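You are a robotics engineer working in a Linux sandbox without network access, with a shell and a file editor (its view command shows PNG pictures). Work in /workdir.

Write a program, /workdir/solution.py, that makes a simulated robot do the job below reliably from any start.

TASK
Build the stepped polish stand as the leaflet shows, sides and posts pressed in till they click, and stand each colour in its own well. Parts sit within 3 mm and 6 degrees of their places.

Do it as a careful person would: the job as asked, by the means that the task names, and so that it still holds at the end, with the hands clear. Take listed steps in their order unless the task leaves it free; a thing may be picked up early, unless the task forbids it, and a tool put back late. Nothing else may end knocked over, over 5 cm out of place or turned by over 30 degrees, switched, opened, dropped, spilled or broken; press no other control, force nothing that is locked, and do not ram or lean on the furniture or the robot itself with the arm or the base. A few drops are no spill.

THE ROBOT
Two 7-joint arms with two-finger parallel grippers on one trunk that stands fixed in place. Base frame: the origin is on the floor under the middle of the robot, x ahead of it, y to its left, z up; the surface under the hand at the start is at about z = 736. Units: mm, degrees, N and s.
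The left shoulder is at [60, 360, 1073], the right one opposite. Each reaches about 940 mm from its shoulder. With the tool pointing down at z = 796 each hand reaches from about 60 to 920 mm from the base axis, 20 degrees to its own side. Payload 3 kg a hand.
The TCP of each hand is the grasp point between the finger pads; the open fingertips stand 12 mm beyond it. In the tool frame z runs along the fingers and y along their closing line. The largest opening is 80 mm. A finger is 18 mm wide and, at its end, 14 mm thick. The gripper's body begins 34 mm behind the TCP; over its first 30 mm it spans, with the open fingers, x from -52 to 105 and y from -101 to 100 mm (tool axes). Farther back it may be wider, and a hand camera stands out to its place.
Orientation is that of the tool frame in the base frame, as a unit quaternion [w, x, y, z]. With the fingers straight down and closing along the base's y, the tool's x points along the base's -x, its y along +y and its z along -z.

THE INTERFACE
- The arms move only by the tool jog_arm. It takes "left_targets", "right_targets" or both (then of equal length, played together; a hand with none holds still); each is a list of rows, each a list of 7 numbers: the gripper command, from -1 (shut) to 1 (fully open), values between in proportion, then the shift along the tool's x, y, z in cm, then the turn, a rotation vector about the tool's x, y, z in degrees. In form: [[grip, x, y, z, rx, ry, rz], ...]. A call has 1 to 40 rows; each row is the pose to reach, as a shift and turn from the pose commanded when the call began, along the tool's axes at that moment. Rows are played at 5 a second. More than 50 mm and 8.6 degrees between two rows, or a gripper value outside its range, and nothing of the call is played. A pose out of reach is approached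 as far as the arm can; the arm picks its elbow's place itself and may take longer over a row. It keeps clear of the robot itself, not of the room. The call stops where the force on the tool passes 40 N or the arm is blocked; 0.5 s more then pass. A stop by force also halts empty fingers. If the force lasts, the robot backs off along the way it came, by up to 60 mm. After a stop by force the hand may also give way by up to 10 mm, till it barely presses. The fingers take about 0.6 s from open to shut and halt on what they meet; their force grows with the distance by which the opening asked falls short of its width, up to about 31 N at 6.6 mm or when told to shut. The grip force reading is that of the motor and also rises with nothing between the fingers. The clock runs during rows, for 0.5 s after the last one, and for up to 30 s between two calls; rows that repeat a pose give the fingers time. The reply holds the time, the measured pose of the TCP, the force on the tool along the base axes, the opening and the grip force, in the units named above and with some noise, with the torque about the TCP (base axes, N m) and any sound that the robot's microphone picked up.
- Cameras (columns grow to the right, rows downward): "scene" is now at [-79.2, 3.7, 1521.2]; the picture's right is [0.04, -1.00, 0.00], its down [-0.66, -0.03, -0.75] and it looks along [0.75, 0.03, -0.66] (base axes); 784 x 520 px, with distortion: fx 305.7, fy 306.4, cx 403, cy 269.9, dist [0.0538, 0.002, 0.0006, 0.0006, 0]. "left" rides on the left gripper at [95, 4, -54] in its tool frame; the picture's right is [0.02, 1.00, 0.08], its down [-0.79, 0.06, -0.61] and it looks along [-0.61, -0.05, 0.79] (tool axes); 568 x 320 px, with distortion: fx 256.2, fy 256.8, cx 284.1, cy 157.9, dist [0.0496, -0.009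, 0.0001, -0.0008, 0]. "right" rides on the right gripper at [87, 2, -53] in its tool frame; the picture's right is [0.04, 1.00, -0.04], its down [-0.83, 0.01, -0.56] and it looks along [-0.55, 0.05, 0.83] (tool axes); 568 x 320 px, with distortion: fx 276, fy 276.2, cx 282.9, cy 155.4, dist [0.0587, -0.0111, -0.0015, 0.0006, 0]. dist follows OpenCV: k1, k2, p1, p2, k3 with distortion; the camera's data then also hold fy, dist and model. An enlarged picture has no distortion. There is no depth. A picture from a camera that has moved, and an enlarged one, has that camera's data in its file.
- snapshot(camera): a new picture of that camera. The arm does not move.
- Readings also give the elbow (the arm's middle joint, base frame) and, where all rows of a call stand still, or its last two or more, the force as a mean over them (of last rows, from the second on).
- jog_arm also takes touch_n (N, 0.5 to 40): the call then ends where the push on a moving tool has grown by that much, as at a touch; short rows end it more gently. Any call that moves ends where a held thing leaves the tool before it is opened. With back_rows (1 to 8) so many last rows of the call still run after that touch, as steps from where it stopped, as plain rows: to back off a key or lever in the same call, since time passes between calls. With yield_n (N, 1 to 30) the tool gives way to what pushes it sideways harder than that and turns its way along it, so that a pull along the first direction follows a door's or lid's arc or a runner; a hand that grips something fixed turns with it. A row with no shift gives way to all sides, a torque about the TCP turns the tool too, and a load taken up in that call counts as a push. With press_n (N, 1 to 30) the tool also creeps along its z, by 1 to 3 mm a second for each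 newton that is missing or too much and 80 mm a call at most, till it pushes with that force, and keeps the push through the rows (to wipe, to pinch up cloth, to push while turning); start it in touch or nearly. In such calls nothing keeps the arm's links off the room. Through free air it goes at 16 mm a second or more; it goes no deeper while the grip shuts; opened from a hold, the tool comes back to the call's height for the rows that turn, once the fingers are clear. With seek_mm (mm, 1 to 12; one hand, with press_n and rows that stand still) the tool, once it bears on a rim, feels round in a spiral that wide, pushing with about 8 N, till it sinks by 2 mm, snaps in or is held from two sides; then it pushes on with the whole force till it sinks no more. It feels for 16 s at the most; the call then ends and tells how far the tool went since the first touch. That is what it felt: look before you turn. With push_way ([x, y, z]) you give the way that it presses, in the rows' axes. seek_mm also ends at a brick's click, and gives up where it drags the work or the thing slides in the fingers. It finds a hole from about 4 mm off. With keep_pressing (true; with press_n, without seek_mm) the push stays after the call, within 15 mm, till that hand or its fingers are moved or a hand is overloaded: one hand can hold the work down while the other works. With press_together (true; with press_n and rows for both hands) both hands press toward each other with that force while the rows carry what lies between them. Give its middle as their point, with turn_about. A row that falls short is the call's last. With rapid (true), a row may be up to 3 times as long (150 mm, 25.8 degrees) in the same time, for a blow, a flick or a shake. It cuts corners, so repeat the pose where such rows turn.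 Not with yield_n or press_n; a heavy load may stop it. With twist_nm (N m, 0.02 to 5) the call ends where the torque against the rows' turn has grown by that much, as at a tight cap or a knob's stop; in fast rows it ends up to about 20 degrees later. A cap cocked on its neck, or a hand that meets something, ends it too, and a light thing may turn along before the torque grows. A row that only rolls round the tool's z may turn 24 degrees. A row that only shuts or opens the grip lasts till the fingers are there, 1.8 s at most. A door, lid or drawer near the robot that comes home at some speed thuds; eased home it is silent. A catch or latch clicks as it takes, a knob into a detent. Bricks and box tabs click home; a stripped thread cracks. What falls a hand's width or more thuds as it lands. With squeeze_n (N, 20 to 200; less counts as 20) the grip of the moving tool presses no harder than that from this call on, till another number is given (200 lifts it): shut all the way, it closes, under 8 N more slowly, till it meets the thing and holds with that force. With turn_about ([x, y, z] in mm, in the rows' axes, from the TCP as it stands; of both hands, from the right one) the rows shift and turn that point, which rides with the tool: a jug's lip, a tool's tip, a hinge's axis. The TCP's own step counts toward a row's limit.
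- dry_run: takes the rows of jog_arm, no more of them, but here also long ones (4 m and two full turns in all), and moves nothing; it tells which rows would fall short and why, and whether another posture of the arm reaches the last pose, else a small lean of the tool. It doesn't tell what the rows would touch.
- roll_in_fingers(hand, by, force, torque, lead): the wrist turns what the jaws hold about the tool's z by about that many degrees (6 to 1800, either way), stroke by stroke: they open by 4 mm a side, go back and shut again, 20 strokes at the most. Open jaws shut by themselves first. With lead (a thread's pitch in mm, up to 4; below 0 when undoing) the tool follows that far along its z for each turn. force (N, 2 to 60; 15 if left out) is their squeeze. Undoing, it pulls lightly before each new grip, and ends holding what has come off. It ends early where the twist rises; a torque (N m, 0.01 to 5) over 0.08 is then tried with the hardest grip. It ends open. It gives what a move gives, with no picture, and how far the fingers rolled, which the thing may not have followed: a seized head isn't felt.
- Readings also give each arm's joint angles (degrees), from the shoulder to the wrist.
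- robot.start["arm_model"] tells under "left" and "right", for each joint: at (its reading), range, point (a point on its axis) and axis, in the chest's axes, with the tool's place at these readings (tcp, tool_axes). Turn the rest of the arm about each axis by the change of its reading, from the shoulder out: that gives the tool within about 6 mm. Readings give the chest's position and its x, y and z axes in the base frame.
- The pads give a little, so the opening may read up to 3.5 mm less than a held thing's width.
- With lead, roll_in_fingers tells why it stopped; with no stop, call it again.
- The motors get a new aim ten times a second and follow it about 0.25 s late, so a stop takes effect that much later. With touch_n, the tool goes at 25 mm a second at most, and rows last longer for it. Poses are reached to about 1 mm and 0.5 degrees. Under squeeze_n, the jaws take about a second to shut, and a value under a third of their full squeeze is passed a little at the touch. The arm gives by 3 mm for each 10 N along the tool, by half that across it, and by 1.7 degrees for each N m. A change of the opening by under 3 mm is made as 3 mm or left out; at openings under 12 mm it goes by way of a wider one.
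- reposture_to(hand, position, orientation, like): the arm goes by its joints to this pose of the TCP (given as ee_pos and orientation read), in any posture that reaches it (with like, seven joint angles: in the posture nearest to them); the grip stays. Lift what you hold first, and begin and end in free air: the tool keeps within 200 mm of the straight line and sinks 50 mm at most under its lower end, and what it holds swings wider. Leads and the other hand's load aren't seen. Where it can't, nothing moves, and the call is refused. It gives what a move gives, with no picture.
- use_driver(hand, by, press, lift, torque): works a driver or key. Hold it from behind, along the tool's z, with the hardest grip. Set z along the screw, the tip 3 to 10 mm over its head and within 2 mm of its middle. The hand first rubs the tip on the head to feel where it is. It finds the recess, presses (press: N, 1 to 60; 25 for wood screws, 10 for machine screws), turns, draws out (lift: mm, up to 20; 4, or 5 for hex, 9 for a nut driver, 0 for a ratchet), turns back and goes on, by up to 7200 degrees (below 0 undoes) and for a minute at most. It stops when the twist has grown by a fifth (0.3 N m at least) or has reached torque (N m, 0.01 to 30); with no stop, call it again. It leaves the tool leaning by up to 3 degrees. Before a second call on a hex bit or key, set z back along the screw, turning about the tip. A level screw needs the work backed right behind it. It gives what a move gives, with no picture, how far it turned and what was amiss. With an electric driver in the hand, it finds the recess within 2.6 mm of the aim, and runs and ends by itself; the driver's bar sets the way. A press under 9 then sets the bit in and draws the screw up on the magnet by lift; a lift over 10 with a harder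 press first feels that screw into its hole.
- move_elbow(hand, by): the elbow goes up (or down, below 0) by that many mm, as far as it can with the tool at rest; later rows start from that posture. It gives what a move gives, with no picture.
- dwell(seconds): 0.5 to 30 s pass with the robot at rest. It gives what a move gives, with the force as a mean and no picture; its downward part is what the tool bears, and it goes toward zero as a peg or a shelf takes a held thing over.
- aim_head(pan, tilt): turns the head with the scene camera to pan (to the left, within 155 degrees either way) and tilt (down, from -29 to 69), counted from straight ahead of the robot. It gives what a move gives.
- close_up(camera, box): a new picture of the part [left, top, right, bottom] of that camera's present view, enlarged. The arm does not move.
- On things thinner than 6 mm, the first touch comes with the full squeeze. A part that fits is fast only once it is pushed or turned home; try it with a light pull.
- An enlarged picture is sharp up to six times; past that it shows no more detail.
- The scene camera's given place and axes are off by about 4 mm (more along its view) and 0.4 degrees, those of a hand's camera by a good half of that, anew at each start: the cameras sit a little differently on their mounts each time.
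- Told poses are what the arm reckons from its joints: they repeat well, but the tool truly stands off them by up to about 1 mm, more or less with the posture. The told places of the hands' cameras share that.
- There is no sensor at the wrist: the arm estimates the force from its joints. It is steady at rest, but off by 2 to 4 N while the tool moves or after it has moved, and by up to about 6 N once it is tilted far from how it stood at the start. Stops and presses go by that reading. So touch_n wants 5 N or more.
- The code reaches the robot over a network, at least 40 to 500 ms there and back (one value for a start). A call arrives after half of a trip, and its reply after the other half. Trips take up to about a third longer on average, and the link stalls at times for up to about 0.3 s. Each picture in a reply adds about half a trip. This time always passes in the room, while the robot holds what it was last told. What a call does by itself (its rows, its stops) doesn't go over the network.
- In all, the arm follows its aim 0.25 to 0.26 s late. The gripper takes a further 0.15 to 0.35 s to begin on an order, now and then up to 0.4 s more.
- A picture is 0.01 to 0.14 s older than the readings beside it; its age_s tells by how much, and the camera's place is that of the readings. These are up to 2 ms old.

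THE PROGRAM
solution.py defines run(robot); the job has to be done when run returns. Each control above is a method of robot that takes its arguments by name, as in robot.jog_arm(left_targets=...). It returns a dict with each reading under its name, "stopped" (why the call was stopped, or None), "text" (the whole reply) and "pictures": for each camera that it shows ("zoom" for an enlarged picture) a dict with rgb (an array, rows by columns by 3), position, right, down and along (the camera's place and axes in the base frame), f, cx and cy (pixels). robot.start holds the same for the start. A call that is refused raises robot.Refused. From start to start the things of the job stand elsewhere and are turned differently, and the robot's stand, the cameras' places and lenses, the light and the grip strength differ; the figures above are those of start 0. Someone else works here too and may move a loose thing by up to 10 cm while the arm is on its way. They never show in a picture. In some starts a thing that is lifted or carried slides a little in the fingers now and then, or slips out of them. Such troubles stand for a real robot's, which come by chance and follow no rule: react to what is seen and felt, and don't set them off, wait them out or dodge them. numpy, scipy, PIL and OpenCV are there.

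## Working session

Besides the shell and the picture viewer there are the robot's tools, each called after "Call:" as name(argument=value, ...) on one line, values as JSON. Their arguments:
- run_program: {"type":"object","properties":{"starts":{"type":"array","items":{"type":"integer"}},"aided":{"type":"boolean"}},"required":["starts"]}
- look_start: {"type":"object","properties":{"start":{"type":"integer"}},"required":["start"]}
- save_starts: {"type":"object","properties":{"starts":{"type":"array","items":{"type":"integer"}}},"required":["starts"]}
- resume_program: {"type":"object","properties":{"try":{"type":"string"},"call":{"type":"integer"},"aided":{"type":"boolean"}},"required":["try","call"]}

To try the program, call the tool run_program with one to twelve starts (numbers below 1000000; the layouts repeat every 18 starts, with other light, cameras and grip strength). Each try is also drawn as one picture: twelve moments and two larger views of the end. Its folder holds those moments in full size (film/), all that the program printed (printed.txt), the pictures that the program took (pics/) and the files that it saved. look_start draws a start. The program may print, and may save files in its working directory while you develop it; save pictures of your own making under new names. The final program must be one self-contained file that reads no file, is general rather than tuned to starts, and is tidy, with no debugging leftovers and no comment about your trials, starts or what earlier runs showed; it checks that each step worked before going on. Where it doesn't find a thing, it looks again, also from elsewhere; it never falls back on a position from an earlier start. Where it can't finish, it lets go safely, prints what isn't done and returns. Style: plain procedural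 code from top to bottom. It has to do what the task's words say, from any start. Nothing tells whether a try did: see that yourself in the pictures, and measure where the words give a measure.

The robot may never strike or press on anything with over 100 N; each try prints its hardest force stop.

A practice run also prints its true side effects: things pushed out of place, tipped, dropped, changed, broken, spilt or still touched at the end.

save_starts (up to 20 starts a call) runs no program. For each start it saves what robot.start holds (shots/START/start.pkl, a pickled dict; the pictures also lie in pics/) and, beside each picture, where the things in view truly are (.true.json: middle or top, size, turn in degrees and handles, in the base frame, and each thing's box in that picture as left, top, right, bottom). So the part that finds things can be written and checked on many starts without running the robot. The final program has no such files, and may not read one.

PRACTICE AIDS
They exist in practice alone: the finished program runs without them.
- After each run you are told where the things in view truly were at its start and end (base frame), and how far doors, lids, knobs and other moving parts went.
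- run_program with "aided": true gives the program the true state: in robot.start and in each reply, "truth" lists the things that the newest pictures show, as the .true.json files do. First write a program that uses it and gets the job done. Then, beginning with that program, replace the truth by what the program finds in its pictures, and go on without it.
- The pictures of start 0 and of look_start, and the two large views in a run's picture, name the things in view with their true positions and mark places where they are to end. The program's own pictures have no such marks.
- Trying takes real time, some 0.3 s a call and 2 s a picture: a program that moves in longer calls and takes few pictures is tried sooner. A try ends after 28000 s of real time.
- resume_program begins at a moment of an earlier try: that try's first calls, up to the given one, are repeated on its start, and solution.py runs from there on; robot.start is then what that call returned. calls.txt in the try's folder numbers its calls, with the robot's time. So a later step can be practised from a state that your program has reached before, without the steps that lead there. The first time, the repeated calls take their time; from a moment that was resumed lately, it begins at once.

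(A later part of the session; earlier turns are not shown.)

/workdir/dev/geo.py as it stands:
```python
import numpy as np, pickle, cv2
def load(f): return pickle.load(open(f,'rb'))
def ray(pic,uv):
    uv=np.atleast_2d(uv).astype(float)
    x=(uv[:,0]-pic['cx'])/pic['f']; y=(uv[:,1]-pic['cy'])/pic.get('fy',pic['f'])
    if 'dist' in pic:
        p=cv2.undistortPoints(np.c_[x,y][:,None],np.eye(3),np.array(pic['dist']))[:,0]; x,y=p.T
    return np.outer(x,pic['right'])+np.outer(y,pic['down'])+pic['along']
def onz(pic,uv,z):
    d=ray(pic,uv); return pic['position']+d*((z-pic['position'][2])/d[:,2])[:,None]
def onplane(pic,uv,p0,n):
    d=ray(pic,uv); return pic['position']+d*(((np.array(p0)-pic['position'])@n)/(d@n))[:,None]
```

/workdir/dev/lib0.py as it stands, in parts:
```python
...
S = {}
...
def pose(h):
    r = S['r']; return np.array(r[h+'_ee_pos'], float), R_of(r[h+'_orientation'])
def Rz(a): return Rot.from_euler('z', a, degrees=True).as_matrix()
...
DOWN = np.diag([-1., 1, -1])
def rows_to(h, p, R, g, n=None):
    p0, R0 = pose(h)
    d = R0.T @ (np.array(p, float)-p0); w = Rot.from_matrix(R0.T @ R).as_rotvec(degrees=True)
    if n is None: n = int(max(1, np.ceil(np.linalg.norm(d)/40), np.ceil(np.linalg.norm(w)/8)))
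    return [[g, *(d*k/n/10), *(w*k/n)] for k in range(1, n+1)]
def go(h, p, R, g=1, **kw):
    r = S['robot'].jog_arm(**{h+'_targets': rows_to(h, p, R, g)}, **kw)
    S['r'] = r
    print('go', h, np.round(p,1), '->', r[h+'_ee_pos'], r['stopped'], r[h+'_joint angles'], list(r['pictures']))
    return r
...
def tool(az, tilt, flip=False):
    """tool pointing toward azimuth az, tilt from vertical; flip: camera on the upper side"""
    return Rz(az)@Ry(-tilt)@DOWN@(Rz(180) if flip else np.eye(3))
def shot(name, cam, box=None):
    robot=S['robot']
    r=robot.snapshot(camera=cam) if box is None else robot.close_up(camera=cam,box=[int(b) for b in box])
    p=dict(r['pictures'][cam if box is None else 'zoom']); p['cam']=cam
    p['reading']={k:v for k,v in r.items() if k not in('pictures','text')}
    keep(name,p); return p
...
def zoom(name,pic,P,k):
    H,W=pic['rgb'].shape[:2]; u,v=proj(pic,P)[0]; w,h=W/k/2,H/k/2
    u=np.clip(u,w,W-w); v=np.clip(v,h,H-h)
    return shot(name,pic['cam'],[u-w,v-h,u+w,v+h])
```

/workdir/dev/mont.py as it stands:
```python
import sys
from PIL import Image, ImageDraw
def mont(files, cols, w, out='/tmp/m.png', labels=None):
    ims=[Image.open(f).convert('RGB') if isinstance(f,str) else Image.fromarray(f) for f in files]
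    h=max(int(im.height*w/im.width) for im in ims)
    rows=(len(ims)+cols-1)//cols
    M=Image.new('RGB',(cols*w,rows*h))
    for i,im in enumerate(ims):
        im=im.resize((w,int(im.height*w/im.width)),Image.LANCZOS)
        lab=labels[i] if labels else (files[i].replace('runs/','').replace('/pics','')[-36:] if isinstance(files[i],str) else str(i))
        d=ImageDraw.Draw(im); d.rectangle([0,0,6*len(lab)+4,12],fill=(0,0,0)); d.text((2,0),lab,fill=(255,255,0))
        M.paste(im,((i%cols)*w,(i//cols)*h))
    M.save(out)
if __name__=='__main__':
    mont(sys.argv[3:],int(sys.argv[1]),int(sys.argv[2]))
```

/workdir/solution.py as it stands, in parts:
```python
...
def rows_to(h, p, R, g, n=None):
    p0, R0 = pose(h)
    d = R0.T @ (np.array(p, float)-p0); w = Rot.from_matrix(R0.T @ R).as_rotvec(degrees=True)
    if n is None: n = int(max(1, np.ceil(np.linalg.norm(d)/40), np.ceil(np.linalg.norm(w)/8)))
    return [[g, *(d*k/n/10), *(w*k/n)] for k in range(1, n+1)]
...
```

View /tmp/m.png

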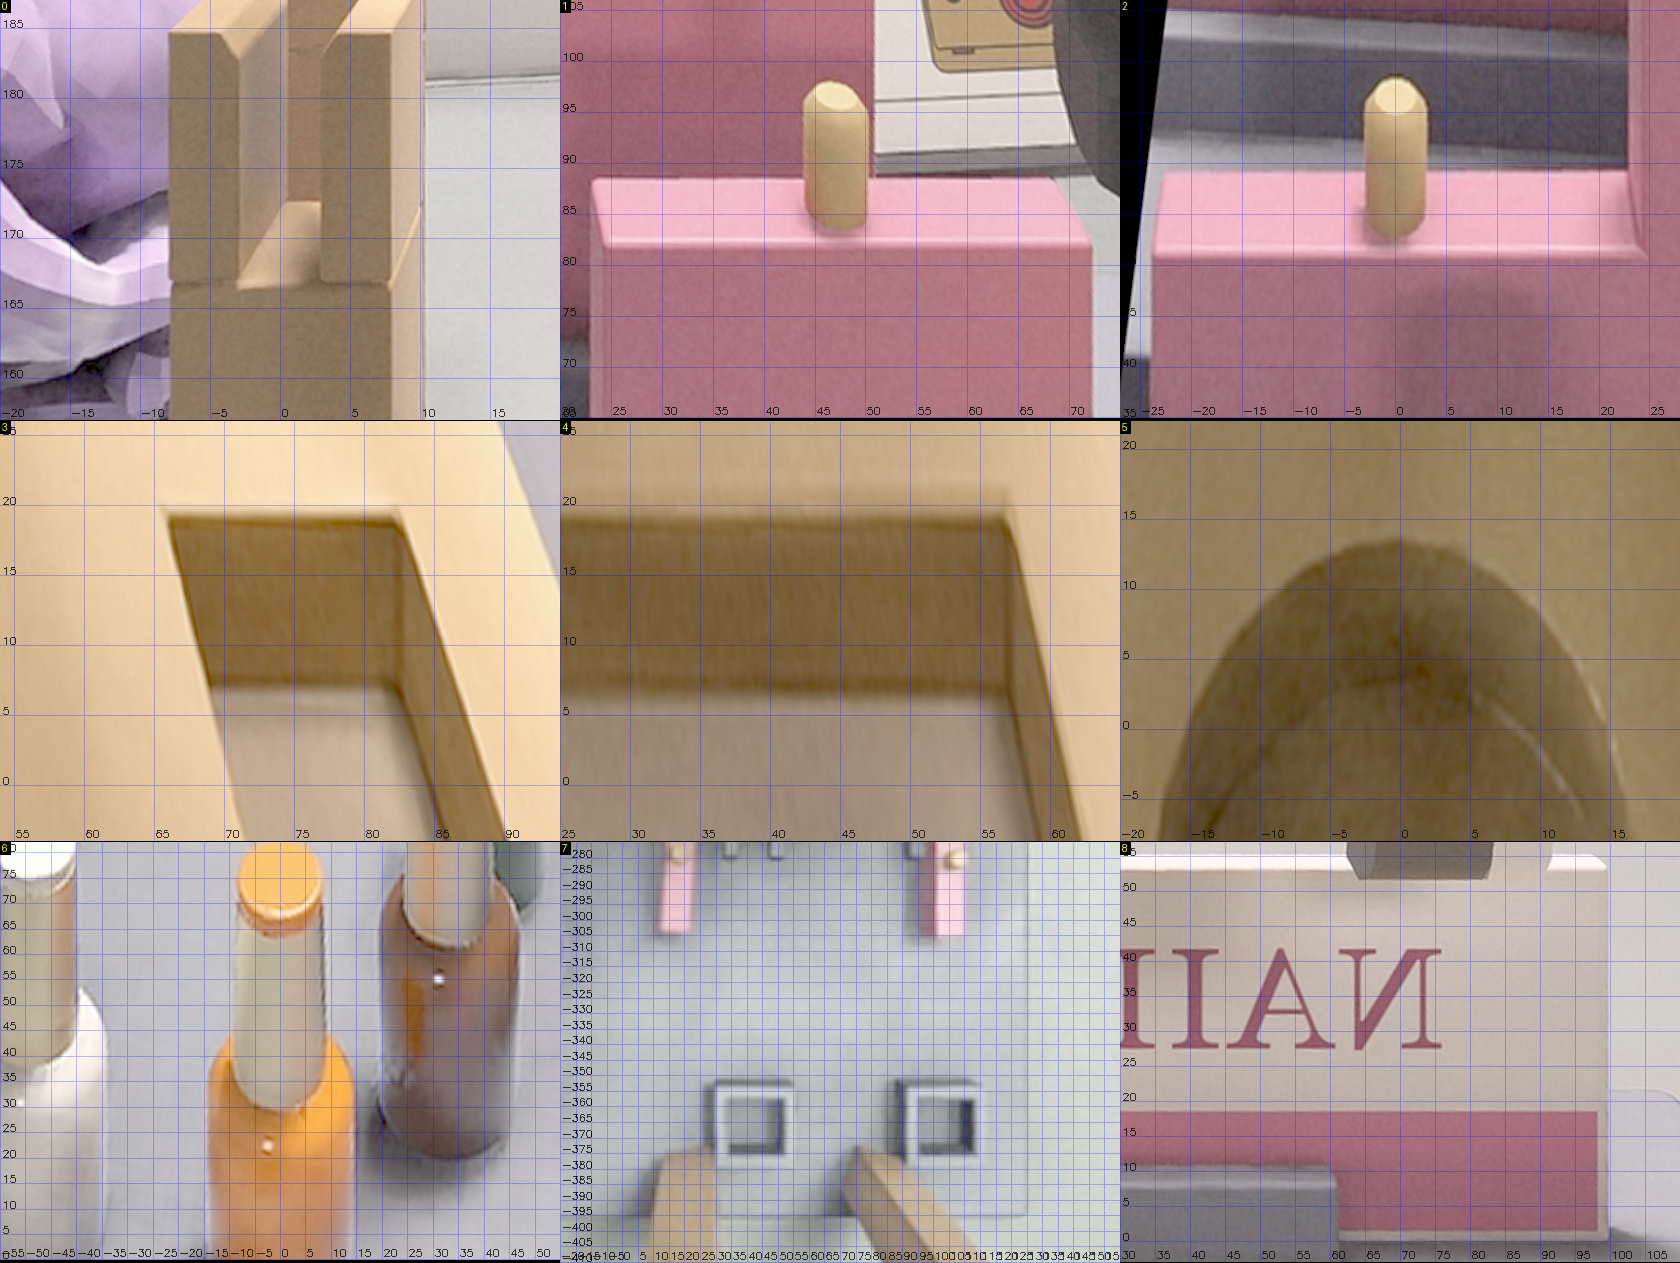

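```bash
cd /workdir
cat dev/lib0.py > solution.py; cat >> solution.py <<'EOF'
def rep(tag,h='right'):
    r=S['r']; extra={k:v for k,v in r.items() if not k.startswith(('left','right','chest','head','pict','text','truth'))}
    print(tag,r[h+'_ee_pos'],r[h+'_orientation'],'F',r[h+'_force'],'M',r[h+'_moment'],'gap',r[h+'_finger_gap'],r[h+'_finger_force'],extra)
def mv(p,R,g,n=None,hold=0,h='right',tag='',**kw):
    rows=rows_to(h,p,R,g,n); rows+=[rows[-1]]*hold
    S['r']=S['robot'].jog_arm(**{h+'_targets':rows},**kw); q,Q=pose(h)
    print(tag,'err',np.round(q-p,2),np.round(Rot.from_matrix(Q@R.T).as_rotvec(degrees=True),2),end=' '); rep('',h)
def run(robot):
    S['robot']=robot; S['r']=robot.start
    go('left',[400,520,1050],DOWN); sc=shot('sc','scene')
    s=.932; z0=742.55; up=np.array([0,0,1.]); G=tool(0,30,True); gp=np.array([10,0,48])*s
    R=Rz(88.6)@G; p=np.array([780.5,-181.3,z0])+Rz(88.6)@gp
    mv([650,-150,1050],Rz(88.6)@tool(0,0,True),-.4)
    G=tool(0,0,True); gp=np.array([36,0,70])*s
    R=Rz(88.6)@G; p=np.array([780.5,-181.3,z0])+Rz(88.6)@gp
    mv(p+200*up,R,-.4); mv(p+60*up,R,-.4); mv(p+60*up,R,-.4); shot('pre','right'); mv(p,R,-.4,6); mv(p,R,-.4)
    mv(p,R,-1,tag='close'); shot('held0','right'); mv(p+30*up,R,-1,4); mv(p+130*up,R,-1); shot('held1','right')
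    B=Rz(2.46); R=B@G; p=np.array([750.7,35.4,z0])+B@(np.array([-14,-100,8])*s+gp)
    mv(p+130*up,R,-1); mv(p+16*up,R,-1,6)
    for i in range(4): mv(p+16*up,R,-1,tag='settle')
    for d in ([.3,0,0],[.3,0,0],[.3,0,0],[-.3,0,0],[-.3,0,0],[-.3,0,0],[0,.3,0],[0,.3,0],[0,-.3,0],[0,-.3,0]):
        q,Q=pose('right'); mv(q+d,Q,-1,tag=str(d))
    mv(p+16*up,R,-1,hold=3,tag='settle')
    shot('hover','right'); zoom('hoverS',sc,p-50*up,6)
    mv(p+7*up,R,-1,9,tag='in',touch_n=7); shot('in','right')
    for i in range(14):
        q,Q=pose('right'); mv(q-1.2*up,Q,-1,tag='step')
        if abs(S['r']['right_force'][2])>30: break
    shot('in2','right'); zoom('in2S',sc,p-50*up,6)
    q,Q=pose('right'); mv(q+4*up,Q,-1); q,Q=pose('right'); mv(q,Q,-.4); mv(q+70*up,Q,-.4); shot('end','right'); zoom('endS',sc,p-50*up,6)
    print(' '*3000)
EOF
```

```text
(no output)
```

Call:
run_program(starts=[0], aided=true)

```text
start 0: the program crashed; ended at 23 s after 16 calls; force stops 0; side effects: polish side is still touched; picture: runs/006_start0/film.png
truly, at the start (base frame, mm): header sign middle [829.0, 291.0, 768.0], turned 92.0 degrees; bottle ledge middle [613.0, 293.0, 750.0], turned 83.0 degrees; black tester bottle middle [692.0, -127.0, 779.0], turned 102.0 degrees; beige tester bottle middle [729.0, -305.0, 779.0], turned -9.0 degrees; pink tester bottle middle [607.0, -124.0, 779.0], turned -77.0 degrees; red tester bottle middle [729.0, -114.0, 779.0], turned 50.0 degrees; bottle ledge middle [692.0, 281.0, 750.0], turned 90.0 degrees; teal tester bottle middle [671.0, -259.0, 779.0], turned -120.0 degrees; yellow tester bottle middle [676.0, -311.0, 779.0], turned -32.0 degrees; blue tester bottle middle [638.0, -289.0, 779.0], turned 62.0 degrees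; purple tester bottle middle [733.0, -254.0, 779.0], turned 60.0 degrees; bottle ledge middle [768.0, 280.0, 750.0], turned 97.0 degrees; green tester bottle middle [723.0, -176.0, 779.0], turned 109.0 degrees; white tester bottle middle [634.0, -240.0, 779.0], turned -39.0 degrees; brown tester bottle middle [676.0, -172.0, 779.0], turned -115.0 degrees; orange tester bottle middle [638.0, -194.0, 779.0], turned 77.0 degrees
truly, at the end (base frame, mm): header sign middle [829.0, 291.0, 768.0], turned 92.0 degrees; bottle ledge middle [613.0, 293.0, 750.0], turned 83.0 degrees; black tester bottle middle [692.0, -127.0, 779.0], turned 102.0 degrees; beige tester bottle middle [729.0, -305.0, 779.0], turned -9.0 degrees; pink tester bottle middle [607.0, -124.0, 779.0], turned -77.0 degrees; red tester bottle middle [729.0, -114.0, 779.0], turned 50.0 degrees; bottle ledge middle [692.0, 281.0, 750.0], turned 90.0 degrees; teal tester bottle middle [671.0, -259.0, 779.0], turned -120.0 degrees; yellow tester bottle middle [676.0, -311.0, 779.0], turned -32.0 degrees; blue tester bottle middle [638.0, -289.0, 779.0], turned 62.0 degrees; purple tester bottle middle [733.0, -254.0, 779.0], turned 60.0 degrees; bottle ledge middle [768.0, 280.0, 750.0], turned 97.0 degrees; green tester bottle middle [723.0, -176.0, 779.0], turned 109.0 degrees; white tester bottle middle [634.0, -240.0, 779.0], turned -39.0 degrees; brown tester bottle middle [676.0, -172.0, 779.0], turned -115.0 degrees; orange tester bottle middle [638.0, -194.0, 779.0], turned 77.0 degrees
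d': None, 'time_s': 7.0}
 err [-0.42 -0.34  0.21] [-0.16  0.    0.1 ]  [780.9, -148.1, 1008.0] [0.001, 0.715, 0.699, -0.001] F [0.6, 1.4, -0.5] M [-0.04, -0.06, -0.25] gap 24.4 0.1 {'stopped': None, 'time_s': 9.3}
 err [-0.92 -0.24  0.31] [0.33 0.32 0.1 ]  [780.4, -148.0, 868.1] [-0.004, 0.715, 0.699, 0.0] F [0.3, 0.4, -0.9] M [0.03, -0.05, -0.17] gap 24.4 0.2 {'stopped': None, 'time_s': 10.9}
 err [-0.02  0.76 -0.29] [-0.25 -0.24 -0.06]  [781.3, -147.0, 867.5] [0.003, 0.716, 0.698, 0.0] F [0.3, -0.8, -0.4] M [0.16, -0.03, -0.16] gap 24.4 0.0 {'stopped': None, 'time_s': 11.9}
 err [ 0.08 -0.04  0.01] [ 0.24  0.08 -0.06]  [781.4, -147.8, 807.8] [-0.002, 0.716, 0.698, 0.001] F [0.1, 0.4, 1.0] M [-0.02, 0.01, -0.07] gap 24.4 0.1 {'stopped': None, 'time_s': 14.2}
 err [ 0.08 -0.14 -0.69] [-0.32  0.   -0.06]  [781.4, -147.9, 807.1] [0.002, 0.716, 0.698, -0.002] F [1.3, 0.8, 1.5] M [-0.06, 0.09, -0.05] gap 24.4 0.1 {'stopped': None, 'time_s': 15.9}
close err [-0.02  0.36  0.21] [ 0.24  0.08 -0.06]  [781.3, -147.4, 808.0] [-0.002, 0.716, 0.698, 0.001] F [0.6, 0.8, 1.6] M [-0.01, 0.03, -0.1] gap 8.5 30.5 {'stopped': None, 'time_s': 17.3}
 err [-0.12  0.16  0.01] [ 0.24  0.08 -0.06]  [781.2, -147.6, 837.8] [-0.002, 0.716, 0.698, 0.001] F [0.9, 0.2, -0.8] M [0.0, 0.06, -0.2] gap 8.5 31.1 {'stopped': None, 'time_s': 19.0}
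 err [ 0.18 -0.04 -0.49] [-0.32  0.17  0.02]  [781.5, -147.8, 937.3] [0.001, 0.716, 0.699, -0.003] F [1.0, 1.1, -0.8] M [-0.06, 0.07, -0.04] gap 8.5 31.0 {'stopped': None, 'time_s': 20.3}
 err [  3.61 -54.47  -4.45] [ 0.   -0.12 53.33]  [778.8, -111.3, 940.8] [0.0, 0.884, 0.468, 0.001] F [-0.6, 1.9, 0.7] M [-0.1, -0.07, -0.1] gap 8.5 31.6 {'stopped': None, 'time_s': 22.6}
Traceback (most recent call last):
  File "solution.py", line 61, in run
    mv(p+130*up,R,-1); mv(p+16*up,R,-1,6)
                       ~~^^^^^^^^^^^^^^^^
  File "solution.py", line 48, in mv
    S['r']=S['robot'].jog_arm(**{h+'_targets':rows},**kw); q,Q=pose(h)
           ~~~~~~~~~~~~~~~~~~^^^^^^^^^^^^^^^^^^^^^^^^^^^^
Refused: row 1 steps farther than a row can; nothing moved
```

```bash
cd /workdir; D=$(ls -d runs/* | tail -1); echo $D; cut -c1-330 $D/printed.txt | grep -v '^ *$' | sed -e "s/'stopped': None, //; s/  */ /g; s/'time_s'//"; cd dev; python3 -c "
from geo import *; from mont import mont
D='../$D/'
n=['pre','held0','held1','hover','hoverS','in2','in2S','end','endS']
mont([load(D+k+'.pkl')['rgb'] for k in n],3,568,'/tmp/m.png',n)
"
```

```text
runs/006_start0
go left [ 400 520 1050] -> [400.2, 519.4, 1049.6] None [-3.0, -31.2, -21.2, 150.7, -12.6, 59.4, -14.8] []
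 err [0.2 0.5 0.1] [-0.08 -0.24 -0.06] [650.2, -149.5, 1050.1] [0.002, 0.716, 0.698, 0.001] F [-0.7, -0.3, 0.5] M [0.05, -0.2, -0.13] gap 24.4 0.0 {: 7.0}
 err [-0.42 -0.34 0.21] [-0.16 0. 0.1 ] [780.9, -148.1, 1008.0] [0.001, 0.715, 0.699, -0.001] F [0.6, 1.4, -0.5] M [-0.04, -0.06, -0.25] gap 24.4 0.1 {: 9.3}
 err [-0.92 -0.24 0.31] [0.33 0.32 0.1 ] [780.4, -148.0, 868.1] [-0.004, 0.715, 0.699, 0.0] F [0.3, 0.4, -0.9] M [0.03, -0.05, -0.17] gap 24.4 0.2 {: 10.9}
 err [-0.02 0.76 -0.29] [-0.25 -0.24 -0.06] [781.3, -147.0, 867.5] [0.003, 0.716, 0.698, 0.0] F [0.3, -0.8, -0.4] M [0.16, -0.03, -0.16] gap 24.4 0.0 {: 11.9}
 err [ 0.08 -0.04 0.01] [ 0.24 0.08 -0.06] [781.4, -147.8, 807.8] [-0.002, 0.716, 0.698, 0.001] F [0.1, 0.4, 1.0] M [-0.02, 0.01, -0.07] gap 24.4 0.1 {: 14.2}
 err [ 0.08 -0.14 -0.69] [-0.32 0. -0.06] [781.4, -147.9, 807.1] [0.002, 0.716, 0.698, -0.002] F [1.3, 0.8, 1.5] M [-0.06, 0.09, -0.05] gap 24.4 0.1 {: 15.9}
close err [-0.02 0.36 0.21] [ 0.24 0.08 -0.06] [781.3, -147.4, 808.0] [-0.002, 0.716, 0.698, 0.001] F [0.6, 0.8, 1.6] M [-0.01, 0.03, -0.1] gap 8.5 30.5 {: 17.3}
 err [-0.12 0.16 0.01] [ 0.24 0.08 -0.06] [781.2, -147.6, 837.8] [-0.002, 0.716, 0.698, 0.001] F [0.9, 0.2, -0.8] M [0.0, 0.06, -0.2] gap 8.5 31.1 {: 19.0}
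 err [ 0.18 -0.04 -0.49] [-0.32 0.17 0.02] [781.5, -147.8, 937.3] [0.001, 0.716, 0.699, -0.003] F [1.0, 1.1, -0.8] M [-0.06, 0.07, -0.04] gap 8.5 31.0 {: 20.3}
 err [ 3.61 -54.47 -4.45] [ 0. -0.12 53.33] [778.8, -111.3, 940.8] [0.0, 0.884, 0.468, 0.001] F [-0.6, 1.9, 0.7] M [-0.1, -0.07, -0.1] gap 8.5 31.6 {: 22.6}
Traceback (most recent call last):
 File "solution.py", line 61, in run
 mv(p+130*up,R,-1); mv(p+16*up,R,-1,6)
 ~~^^^^^^^^^^^^^^^^
 File "solution.py", line 48, in mv
 S['r']=S['robot'].jog_arm(**{h+'_targets':rows},**kw); q,Q=pose(h)
 ~~~~~~~~~~~~~~~~~~^^^^^^^^^^^^^^^^^^^^^^^^^^^^
Refused: row 1 steps farther than a row can; nothing movedTraceback (most recent call last):
  File "<string>", line 5, in <module>
    mont([load(D+k+'.pkl')['rgb'] for k in n],3,568,'/tmp/m.png',n)
          ~~~~^^^^^^^^^^^^
  File "/workdir/dev/geo.py", line 2, in load
    def load(f): return pickle.load(open(f,'rb'))
                                    ~~~~^^^^^^^^
FileNotFoundError: [Errno 2] No such file or directory: '../runs/006_start0/hover.pkl'
```

View /tmp/m.png

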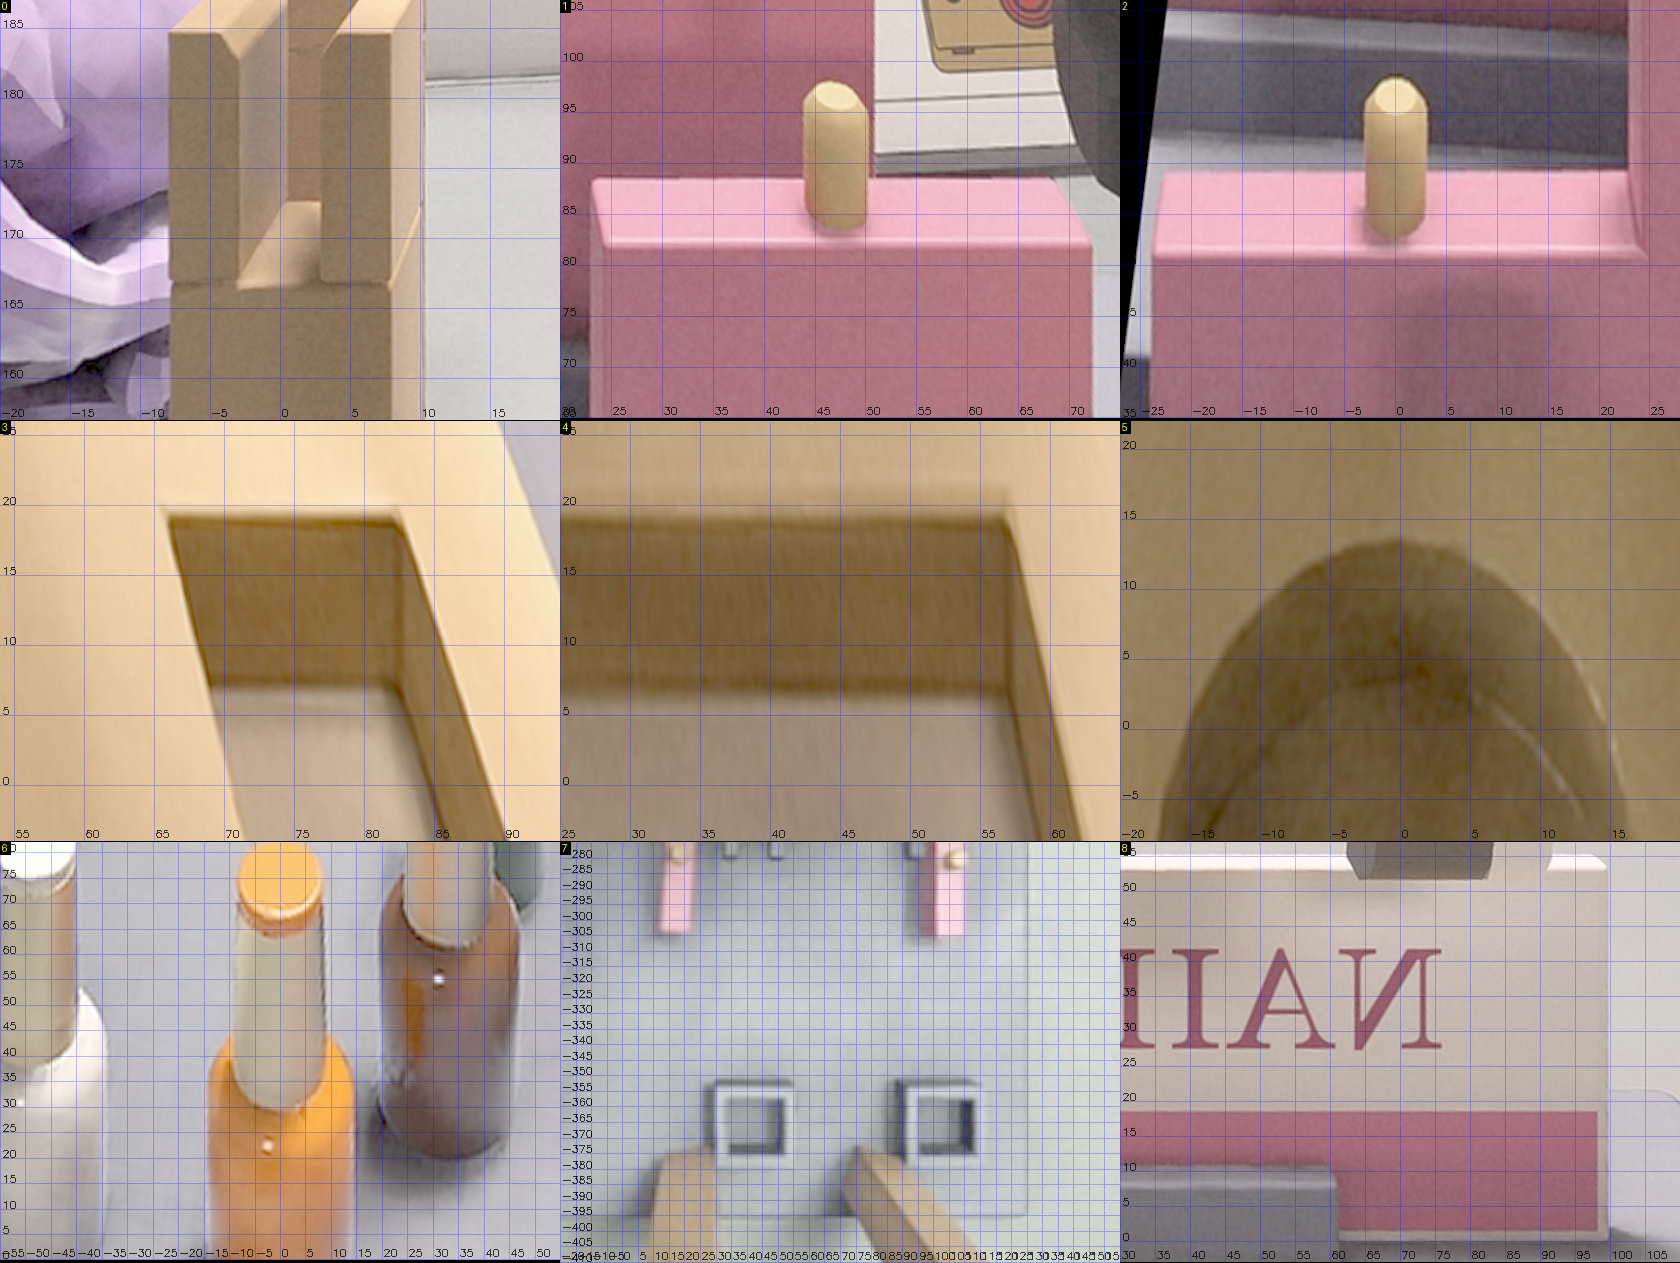

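```bash
cd /workdir && python3 - <<'EOF'
s=open('solution.py').read()
s=s.replace("tool(0,0,True)","tool(0,0,False)")
s=s.replace("    p0, R0 = pose(h)\n","    p0, R0 = S.get('aim'+h) or pose(h); S['aim'+h]=(np.array(p,float),R)\n")
s=s.replace("q,Q=pose(h)\n","q,Q=pose(h)\n    if S['r']['stopped']: S['aim'+h]=None\n")
s=s.replace("q,Q=pose('right')","q,Q=S['aimright'] or pose('right')")
open('solution.py','w').write(s)
EOF
```

```text
(no output)
```

Call:
run_program(starts=[0], aided=true)

```text
start 0: the program ran to its end; ended at 57 s after 56 calls; force stops 0; side effects: none; picture: runs/007_start0/film.png
truly, at the start (base frame, mm): header sign middle [829.0, 291.0, 768.0], turned 92.0 degrees; bottle ledge middle [613.0, 293.0, 750.0], turned 83.0 degrees; black tester bottle middle [692.0, -127.0, 779.0], turned 102.0 degrees; beige tester bottle middle [729.0, -305.0, 779.0], turned -9.0 degrees; pink tester bottle middle [607.0, -124.0, 779.0], turned -77.0 degrees; red tester bottle middle [729.0, -114.0, 779.0], turned 50.0 degrees; bottle ledge middle [692.0, 281.0, 750.0], turned 90.0 degrees; teal tester bottle middle [671.0, -259.0, 779.0], turned -120.0 degrees; yellow tester bottle middle [676.0, -311.0, 779.0], turned -32.0 degrees; blue tester bottle middle [638.0, -289.0, 779.0], turned 62.0 degrees; purple tester bottle middle [733.0, -254.0, 779.0], turned 60.0 degrees; bottle ledge middle [768.0, 280.0, 750.0], turned 97.0 degrees; green tester bottle middle [723.0, -176.0, 779.0], turned 109.0 degrees; white tester bottle middle [634.0, -240.0, 779.0], turned -39.0 degrees; brown tester bottle middle [676.0, -172.0, 779.0], turned -115.0 degrees; orange tester bottle middle [638.0, -194.0, 779.0], turned 77.0 degrees
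truly, at the end (base frame, mm): header sign middle [829.0, 291.0, 768.0], turned 92.0 degrees; bottle ledge middle [613.0, 293.0, 750.0], turned 83.0 degrees; black tester bottle middle [692.0, -127.0, 779.0], turned 102.0 degrees; beige tester bottle middle [729.0, -305.0, 779.0], turned -9.0 degrees; pink tester bottle middle [607.0, -124.0, 779.0], turned -77.0 degrees; red tester bottle middle [729.0, -114.0, 779.0], turned 50.0 degrees; bottle ledge middle [692.0, 281.0, 750.0], turned 90.0 degrees; teal tester bottle middle [671.0, -259.0, 779.0], turned -120.0 degrees; yellow tester bottle middle [676.0, -311.0, 779.0], turned -32.0 degrees; blue tester bottle middle [638.0, -289.0, 779.0], turned 62.0 degrees; purple tester bottle middle [733.0, -254.0, 779.0], turned 60.0 degrees; bottle ledge middle [768.0, 280.0, 750.0], turned 97.0 degrees; green tester bottle middle [723.0, -176.0, 779.0], turned 109.0 degrees; white tester bottle middle [634.0, -240.0, 779.0], turned -39.0 degrees; brown tester bottle middle [676.0, -172.0, 779.0], turned -115.0 degrees; orange tester bottle middle [638.0, -194.0, 779.0], turned 77.0 degrees
```

```bash
cd /workdir; rm /tmp/m.png; D=$(ls -d runs/* | tail -1); echo $D; cut -c1-330 $D/printed.txt | grep -v '^ *$' | sed -E "s/'stopped': None, //; s/  */ /g; s/'time_s'//; s/\[[-0-9.]+, [-0-9.]+, [-0-9.]+, [-0-9.]+\]//"; cd dev; python3 -c "
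from geo import *; from mont import mont
D='../$D/'
n=['pre','held0','held1','hover','hoverS','in2','in2S','end','endS']
mont([load(D+k+'.pkl')['rgb'] for k in n],3,568,'/tmp/m.png',n)
"
```

```text
runs/007_start0
go left [ 400 520 1050] -> [399.2, 519.2, 1049.9] None [-2.9, -31.4, -21.3, 150.8, -12.5, 59.5, -15.0] []
 err [0. 0.3 0.6] [-0.25 -0.24 0.27] [650.0, -149.7, 1050.6]  F [-0.1, -2.2, 0.1] M [0.3, -0.1, -0.06] gap 24.4 0.1 {: 6.2}
 err [0.08 0.06 1.81] [-0.24 -0.08 0.1 ] [781.4, -147.7, 1009.6]  F [0.3, -0.1, 0.6] M [0.16, -0.17, -0.24] gap 24.4 0.0 {: 7.6}
 err [0.08 0.26 0.31] [-0.17 -0.32 0.1 ] [781.4, -147.5, 868.1]  F [-0.3, 1.7, -0.2] M [-0.12, -0.06, -0.11] gap 24.4 0.0 {: 9.1}
 err [-0.32 -0.24 0.31] [-0.16 -0.16 -0.06] [781.0, -148.0, 868.1]  F [0.0, 1.2, -0.3] M [-0.07, -0.02, -0.11] gap 24.4 0.1 {: 10.0}
 err [0.38 0.06 0.91] [-0.17 -0.32 0.1 ] [781.7, -147.7, 808.7]  F [0.0, -0.4, 0.4] M [0.14, 0.04, -0.15] gap 24.4 0.0 {: 12.1}
 err [0.18 0.16 0.21] [-0.16 -0.16 -0.06] [781.5, -147.6, 808.0]  F [-0.5, -0.4, 0.0] M [0.14, 0.02, -0.14] gap 24.4 0.0 {: 13.0}
close err [0.18 0.16 0.31] [-0.16 -0.16 -0.06] [781.5, -147.6, 808.1]  F [-0.8, -0.3, 0.7] M [0.11, 0.06, -0.18] gap 8.5 31.3 {: 14.3}
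 err [ 0.18 -0.14 0.61] [-0.16 -0.16 -0.06] [781.5, -147.9, 838.4]  F [0.7, 0.6, -1.2] M [0.08, 0.09, -0.17] gap 8.5 31.0 {: 16.0}
 err [-0.02 -0.44 0.51] [-0.16 -0.16 -0.06] [781.3, -148.2, 938.3]  F [0.3, 0.2, -1.7] M [-0.01, -0.02, -0.14] gap 8.5 31.0 {: 17.3}
 err [ 0.31 -0.07 -0.05] [ 0. -0.23 0.29] [775.5, -56.9, 945.2]  F [0.5, 0.5, -0.6] M [0.01, -0.05, -0.04] gap 8.5 31.1 {: 20.4}
 err [0.21 0.23 1.05] [ 0. -0.23 -0.17] [775.4, -56.6, 832.3]  F [-0.4, 1.6, 0.6] M [-0.07, -0.06, -0.05] gap 8.5 31.0 {: 22.3}
settle err [0.01 0.13 0.75] [ 0. -0.11 -0.17] [775.2, -56.7, 832.0]  F [-0.4, 1.8, 0.4] M [-0.09, -0.08, -0.04] gap 8.5 31.3 {: 23.2}
settle err [0.01 0.13 0.75] [ 0. -0.11 -0.17] [775.2, -56.7, 832.0]  F [-0.3, 1.8, 0.4] M [-0.09, -0.07, -0.04] gap 8.5 31.2 {: 24.1}
settle err [0.01 0.13 0.75] [ 0. -0.11 -0.17] [775.2, -56.7, 832.0]  F [-0.7, 1.7, 0.4] M [-0.08, -0.11, -0.04] gap 8.5 30.8 {: 24.9}
settle err [0.01 0.13 0.75] [ 0. -0.11 -0.17] [775.2, -56.7, 832.0]  F [-0.8, 1.6, 0.6] M [-0.08, -0.12, -0.05] gap 8.5 30.5 {: 25.8}
[0.3, 0, 0] err [-0.29 0.13 0.75] [ 0. -0.11 -0.17] [775.2, -56.7, 832.0]  F [-0.4, 1.8, 0.6] M [-0.09, -0.08, -0.04] gap 8.5 30.9 {: 26.7}
[0.3, 0, 0] err [-0.59 0.13 0.75] [ 0. -0.11 -0.17] [775.2, -56.7, 832.0]  F [-0.4, 1.9, 0.5] M [-0.1, -0.08, -0.03] gap 8.5 31.4 {: 27.6}
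[0.3, 0, 0] err [0.21 0.13 0.45] [ 0. -0.11 -0.17] [776.3, -56.7, 831.7]  F [-0.8, 1.3, 0.7] M [-0.04, -0.1, -0.06] gap 8.5 31.0 {: 28.4}
[-0.3, 0, 0] err [0.51 0.13 0.55] [ 0. -0.11 -0.17] [776.3, -56.7, 831.8]  F [-0.7, 1.5, 0.8] M [-0.07, -0.09, -0.07] gap 8.5 30.6 {: 29.3}
[-0.3, 0, 0] err [-0.29 -0.07 0.25] [ 0. -0.11 -0.17] [775.2, -56.9, 831.5]  F [-0.3, 1.4, 0.6] M [-0.02, -0.04, -0.05] gap 8.5 31.3 {: 30.2}
[-0.3, 0, 0] err [ 0.01 -0.07 0.25] [ 0. -0.11 -0.17] [775.2, -56.9, 831.5]  F [-0.1, 1.5, 0.6] M [-0.03, -0.03, -0.05] gap 8.5 30.8 {: 31.1}
[0, 0.3, 0] err [ 0.01 -0.37 0.25] [ 0. -0.11 -0.17] [775.2, -56.9, 831.5]  F [-0.2, 1.4, 0.5] M [-0.03, -0.04, -0.05] gap 8.5 30.7 {: 31.9}
[0, 0.3, 0] err [ 0.01 -0.77 0.25] [ 0. -0.11 -0.17] [775.2, -57.0, 831.5]  F [-0.2, 1.5, 0.9] M [-0.03, -0.04, -0.05] gap 8.5 31.2 {: 32.8}
[0, -0.3, 0] err [ 0.01 -0.37 0.25] [ 0. -0.11 -0.17] [775.2, -56.9, 831.5]  F [-0.2, 1.5, 0.6] M [-0.04, -0.03, -0.05] gap 8.5 31.0 {: 33.7}
[0, -0.3, 0] err [ 0.01 -0.17 0.25] [ 0. -0.11 -0.17] [775.2, -57.0, 831.5]  F [-0.2, 1.5, 0.7] M [-0.04, -0.03, -0.05] gap 8.5 31.1 {: 34.6}
settle err [ 0.01 -0.17 0.25] [ 0. -0.11 -0.17] [775.2, -57.0, 831.5]  F [-0.1, 1.4, 0.6] M [-0.02, -0.02, -0.06] gap 8.5 31.0 {: 36.0}
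in err [ 0.21 -0.17 0.75] [ 0. -0.11 -0.17] [775.4, -57.0, 823.0]  F [0.4, 1.4, 0.1] M [-0.01, -0.03, 0.01] gap 8.5 31.2 {: 39.0}
step err [ 0.31 -0.07 0.55] [ 0. -0.11 -0.17] [775.5, -56.9, 821.6]  F [0.6, 1.5, 0.3] M [-0.01, -0.04, 0.01] gap 8.5 30.6 {: 40.1}
step err [ 0.51 -0.27 0.55] [ 0. -0.11 -0.17] [775.7, -57.1, 820.4]  F [0.2, 1.3, 0.2] M [0.02, -0.05, 0.02] gap 8.5 30.9 {: 41.0}
step err [ 0.41 -0.17 0.65] [ 0. -0.11 -0.17] [775.6, -57.0, 819.3]  F [-0.1, 1.3, 0.1] M [0.01, -0.08, 0.04] gap 8.5 31.4 {: 42.0}
step err [ 0.61 -0.27 0.65] [ 0. -0.11 -0.17] [775.8, -57.1, 818.1]  F [-0.1, 1.5, 0.1] M [0.0, -0.1, 0.06] gap 8.5 30.9 {: 43.1}
step err [ 0.51 -0.27 0.85] [ 0. -0.11 -0.17] [775.7, -57.1, 817.1]  F [-0.1, 1.4, 0.1] M [-0.01, -0.14, 0.04] gap 8.5 31.3 {: 43.9}
step err [ 0.21 -0.27 1.85] [ 0. 0. -0.17] [775.4, -57.1, 816.9]  F [-0.1, 1.2, 3.6] M [-0.04, 0.05, 0.03] gap 8.5 30.8 {: 45.0}
step err [ 0.51 -0.17 2.95] [-0. 0.11 -0.17] [775.7, -57.0, 816.8]  F [0.0, 1.2, 4.5] M [-0.02, 0.05, 0.03] gap 8.5 30.6 {: 45.9}
step err [ 0.71 -0.07 4.05] [-0. 0.11 -0.05] [775.9, -56.9, 816.7]  F [-0.2, 0.9, 6.1] M [-0.04, 0.13, 0.08] gap 8.5 31.0 {: 46.8}
step err [ 0.61 -0.17 5.25] [ 0. 0. -0.05] [775.8, -57.0, 816.7]  F [0.9, 1.1, 7.6] M [-0.08, 0.12, 0.03] gap 8.5 31.0 {: 47.7}
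step err [1.21 0.03 6.55] [-0. 0.23 -0.05] [776.4, -56.8, 816.8]  F [-0.1, 0.9, 9.5] M [-0.05, 0.17, 0.05] gap 8.5 31.3 {: 48.5}
step err [1.21 0.03 7.65] [-0. 0.11 -0.05] [776.4, -56.8, 816.7]  F [0.4, 0.6, 10.6] M [-0.07, 0.17, 0.08] gap 8.5 31.3 {: 49.4}
step err [1.51 0.13 8.55] [-0. 0.11 -0.05] [776.7, -56.7, 816.4]  F [0.5, 0.8, 11.5] M [-0.11, 0.2, 0.08] gap 8.5 30.9 {: 50.3}
step err [1.71 0.23 9.75] [ 0. 0. -0.05] [776.9, -56.6, 816.4]  F [-1.8, 0.0, 14.2] M [-0.13, 0.14, 0.03] gap 8.5 31.0 {: 51.2}
step err [ 1.61 0.23 10.85] [ 0. -0.23 -0.05] [776.8, -56.6, 816.3]  F [-0.1, 0.5, 15.0] M [-0.14, 0.11, 0.07] gap 8.5 31.5 {: 52.1}
 err [1.61 0.13 6.95] [ 0.01 -0.34 -0.17] [776.8, -56.7, 816.4]  F [2.5, 1.3, 8.2] M [-0.06, -0.03, 0.03] gap 8.5 30.8 {: 53.7}
 err [1.61 0.03 6.95] [-0.11 -0.12 -0.17] [776.8, -56.8, 816.4]  F [-0.1, 1.7, 0.1] M [-0.07, -0.12, 0.01] gap 24.4 0.1 {: 55.4}
 err [-0.29 -0.27 -0.55] [-0.11 -0.12 -0.17] [774.9, -57.1, 878.9]  F [1.3, 0.6, 0.2] M [0.09, 0.08, -0.02] gap 24.4 0.0 {: 56.4}
```

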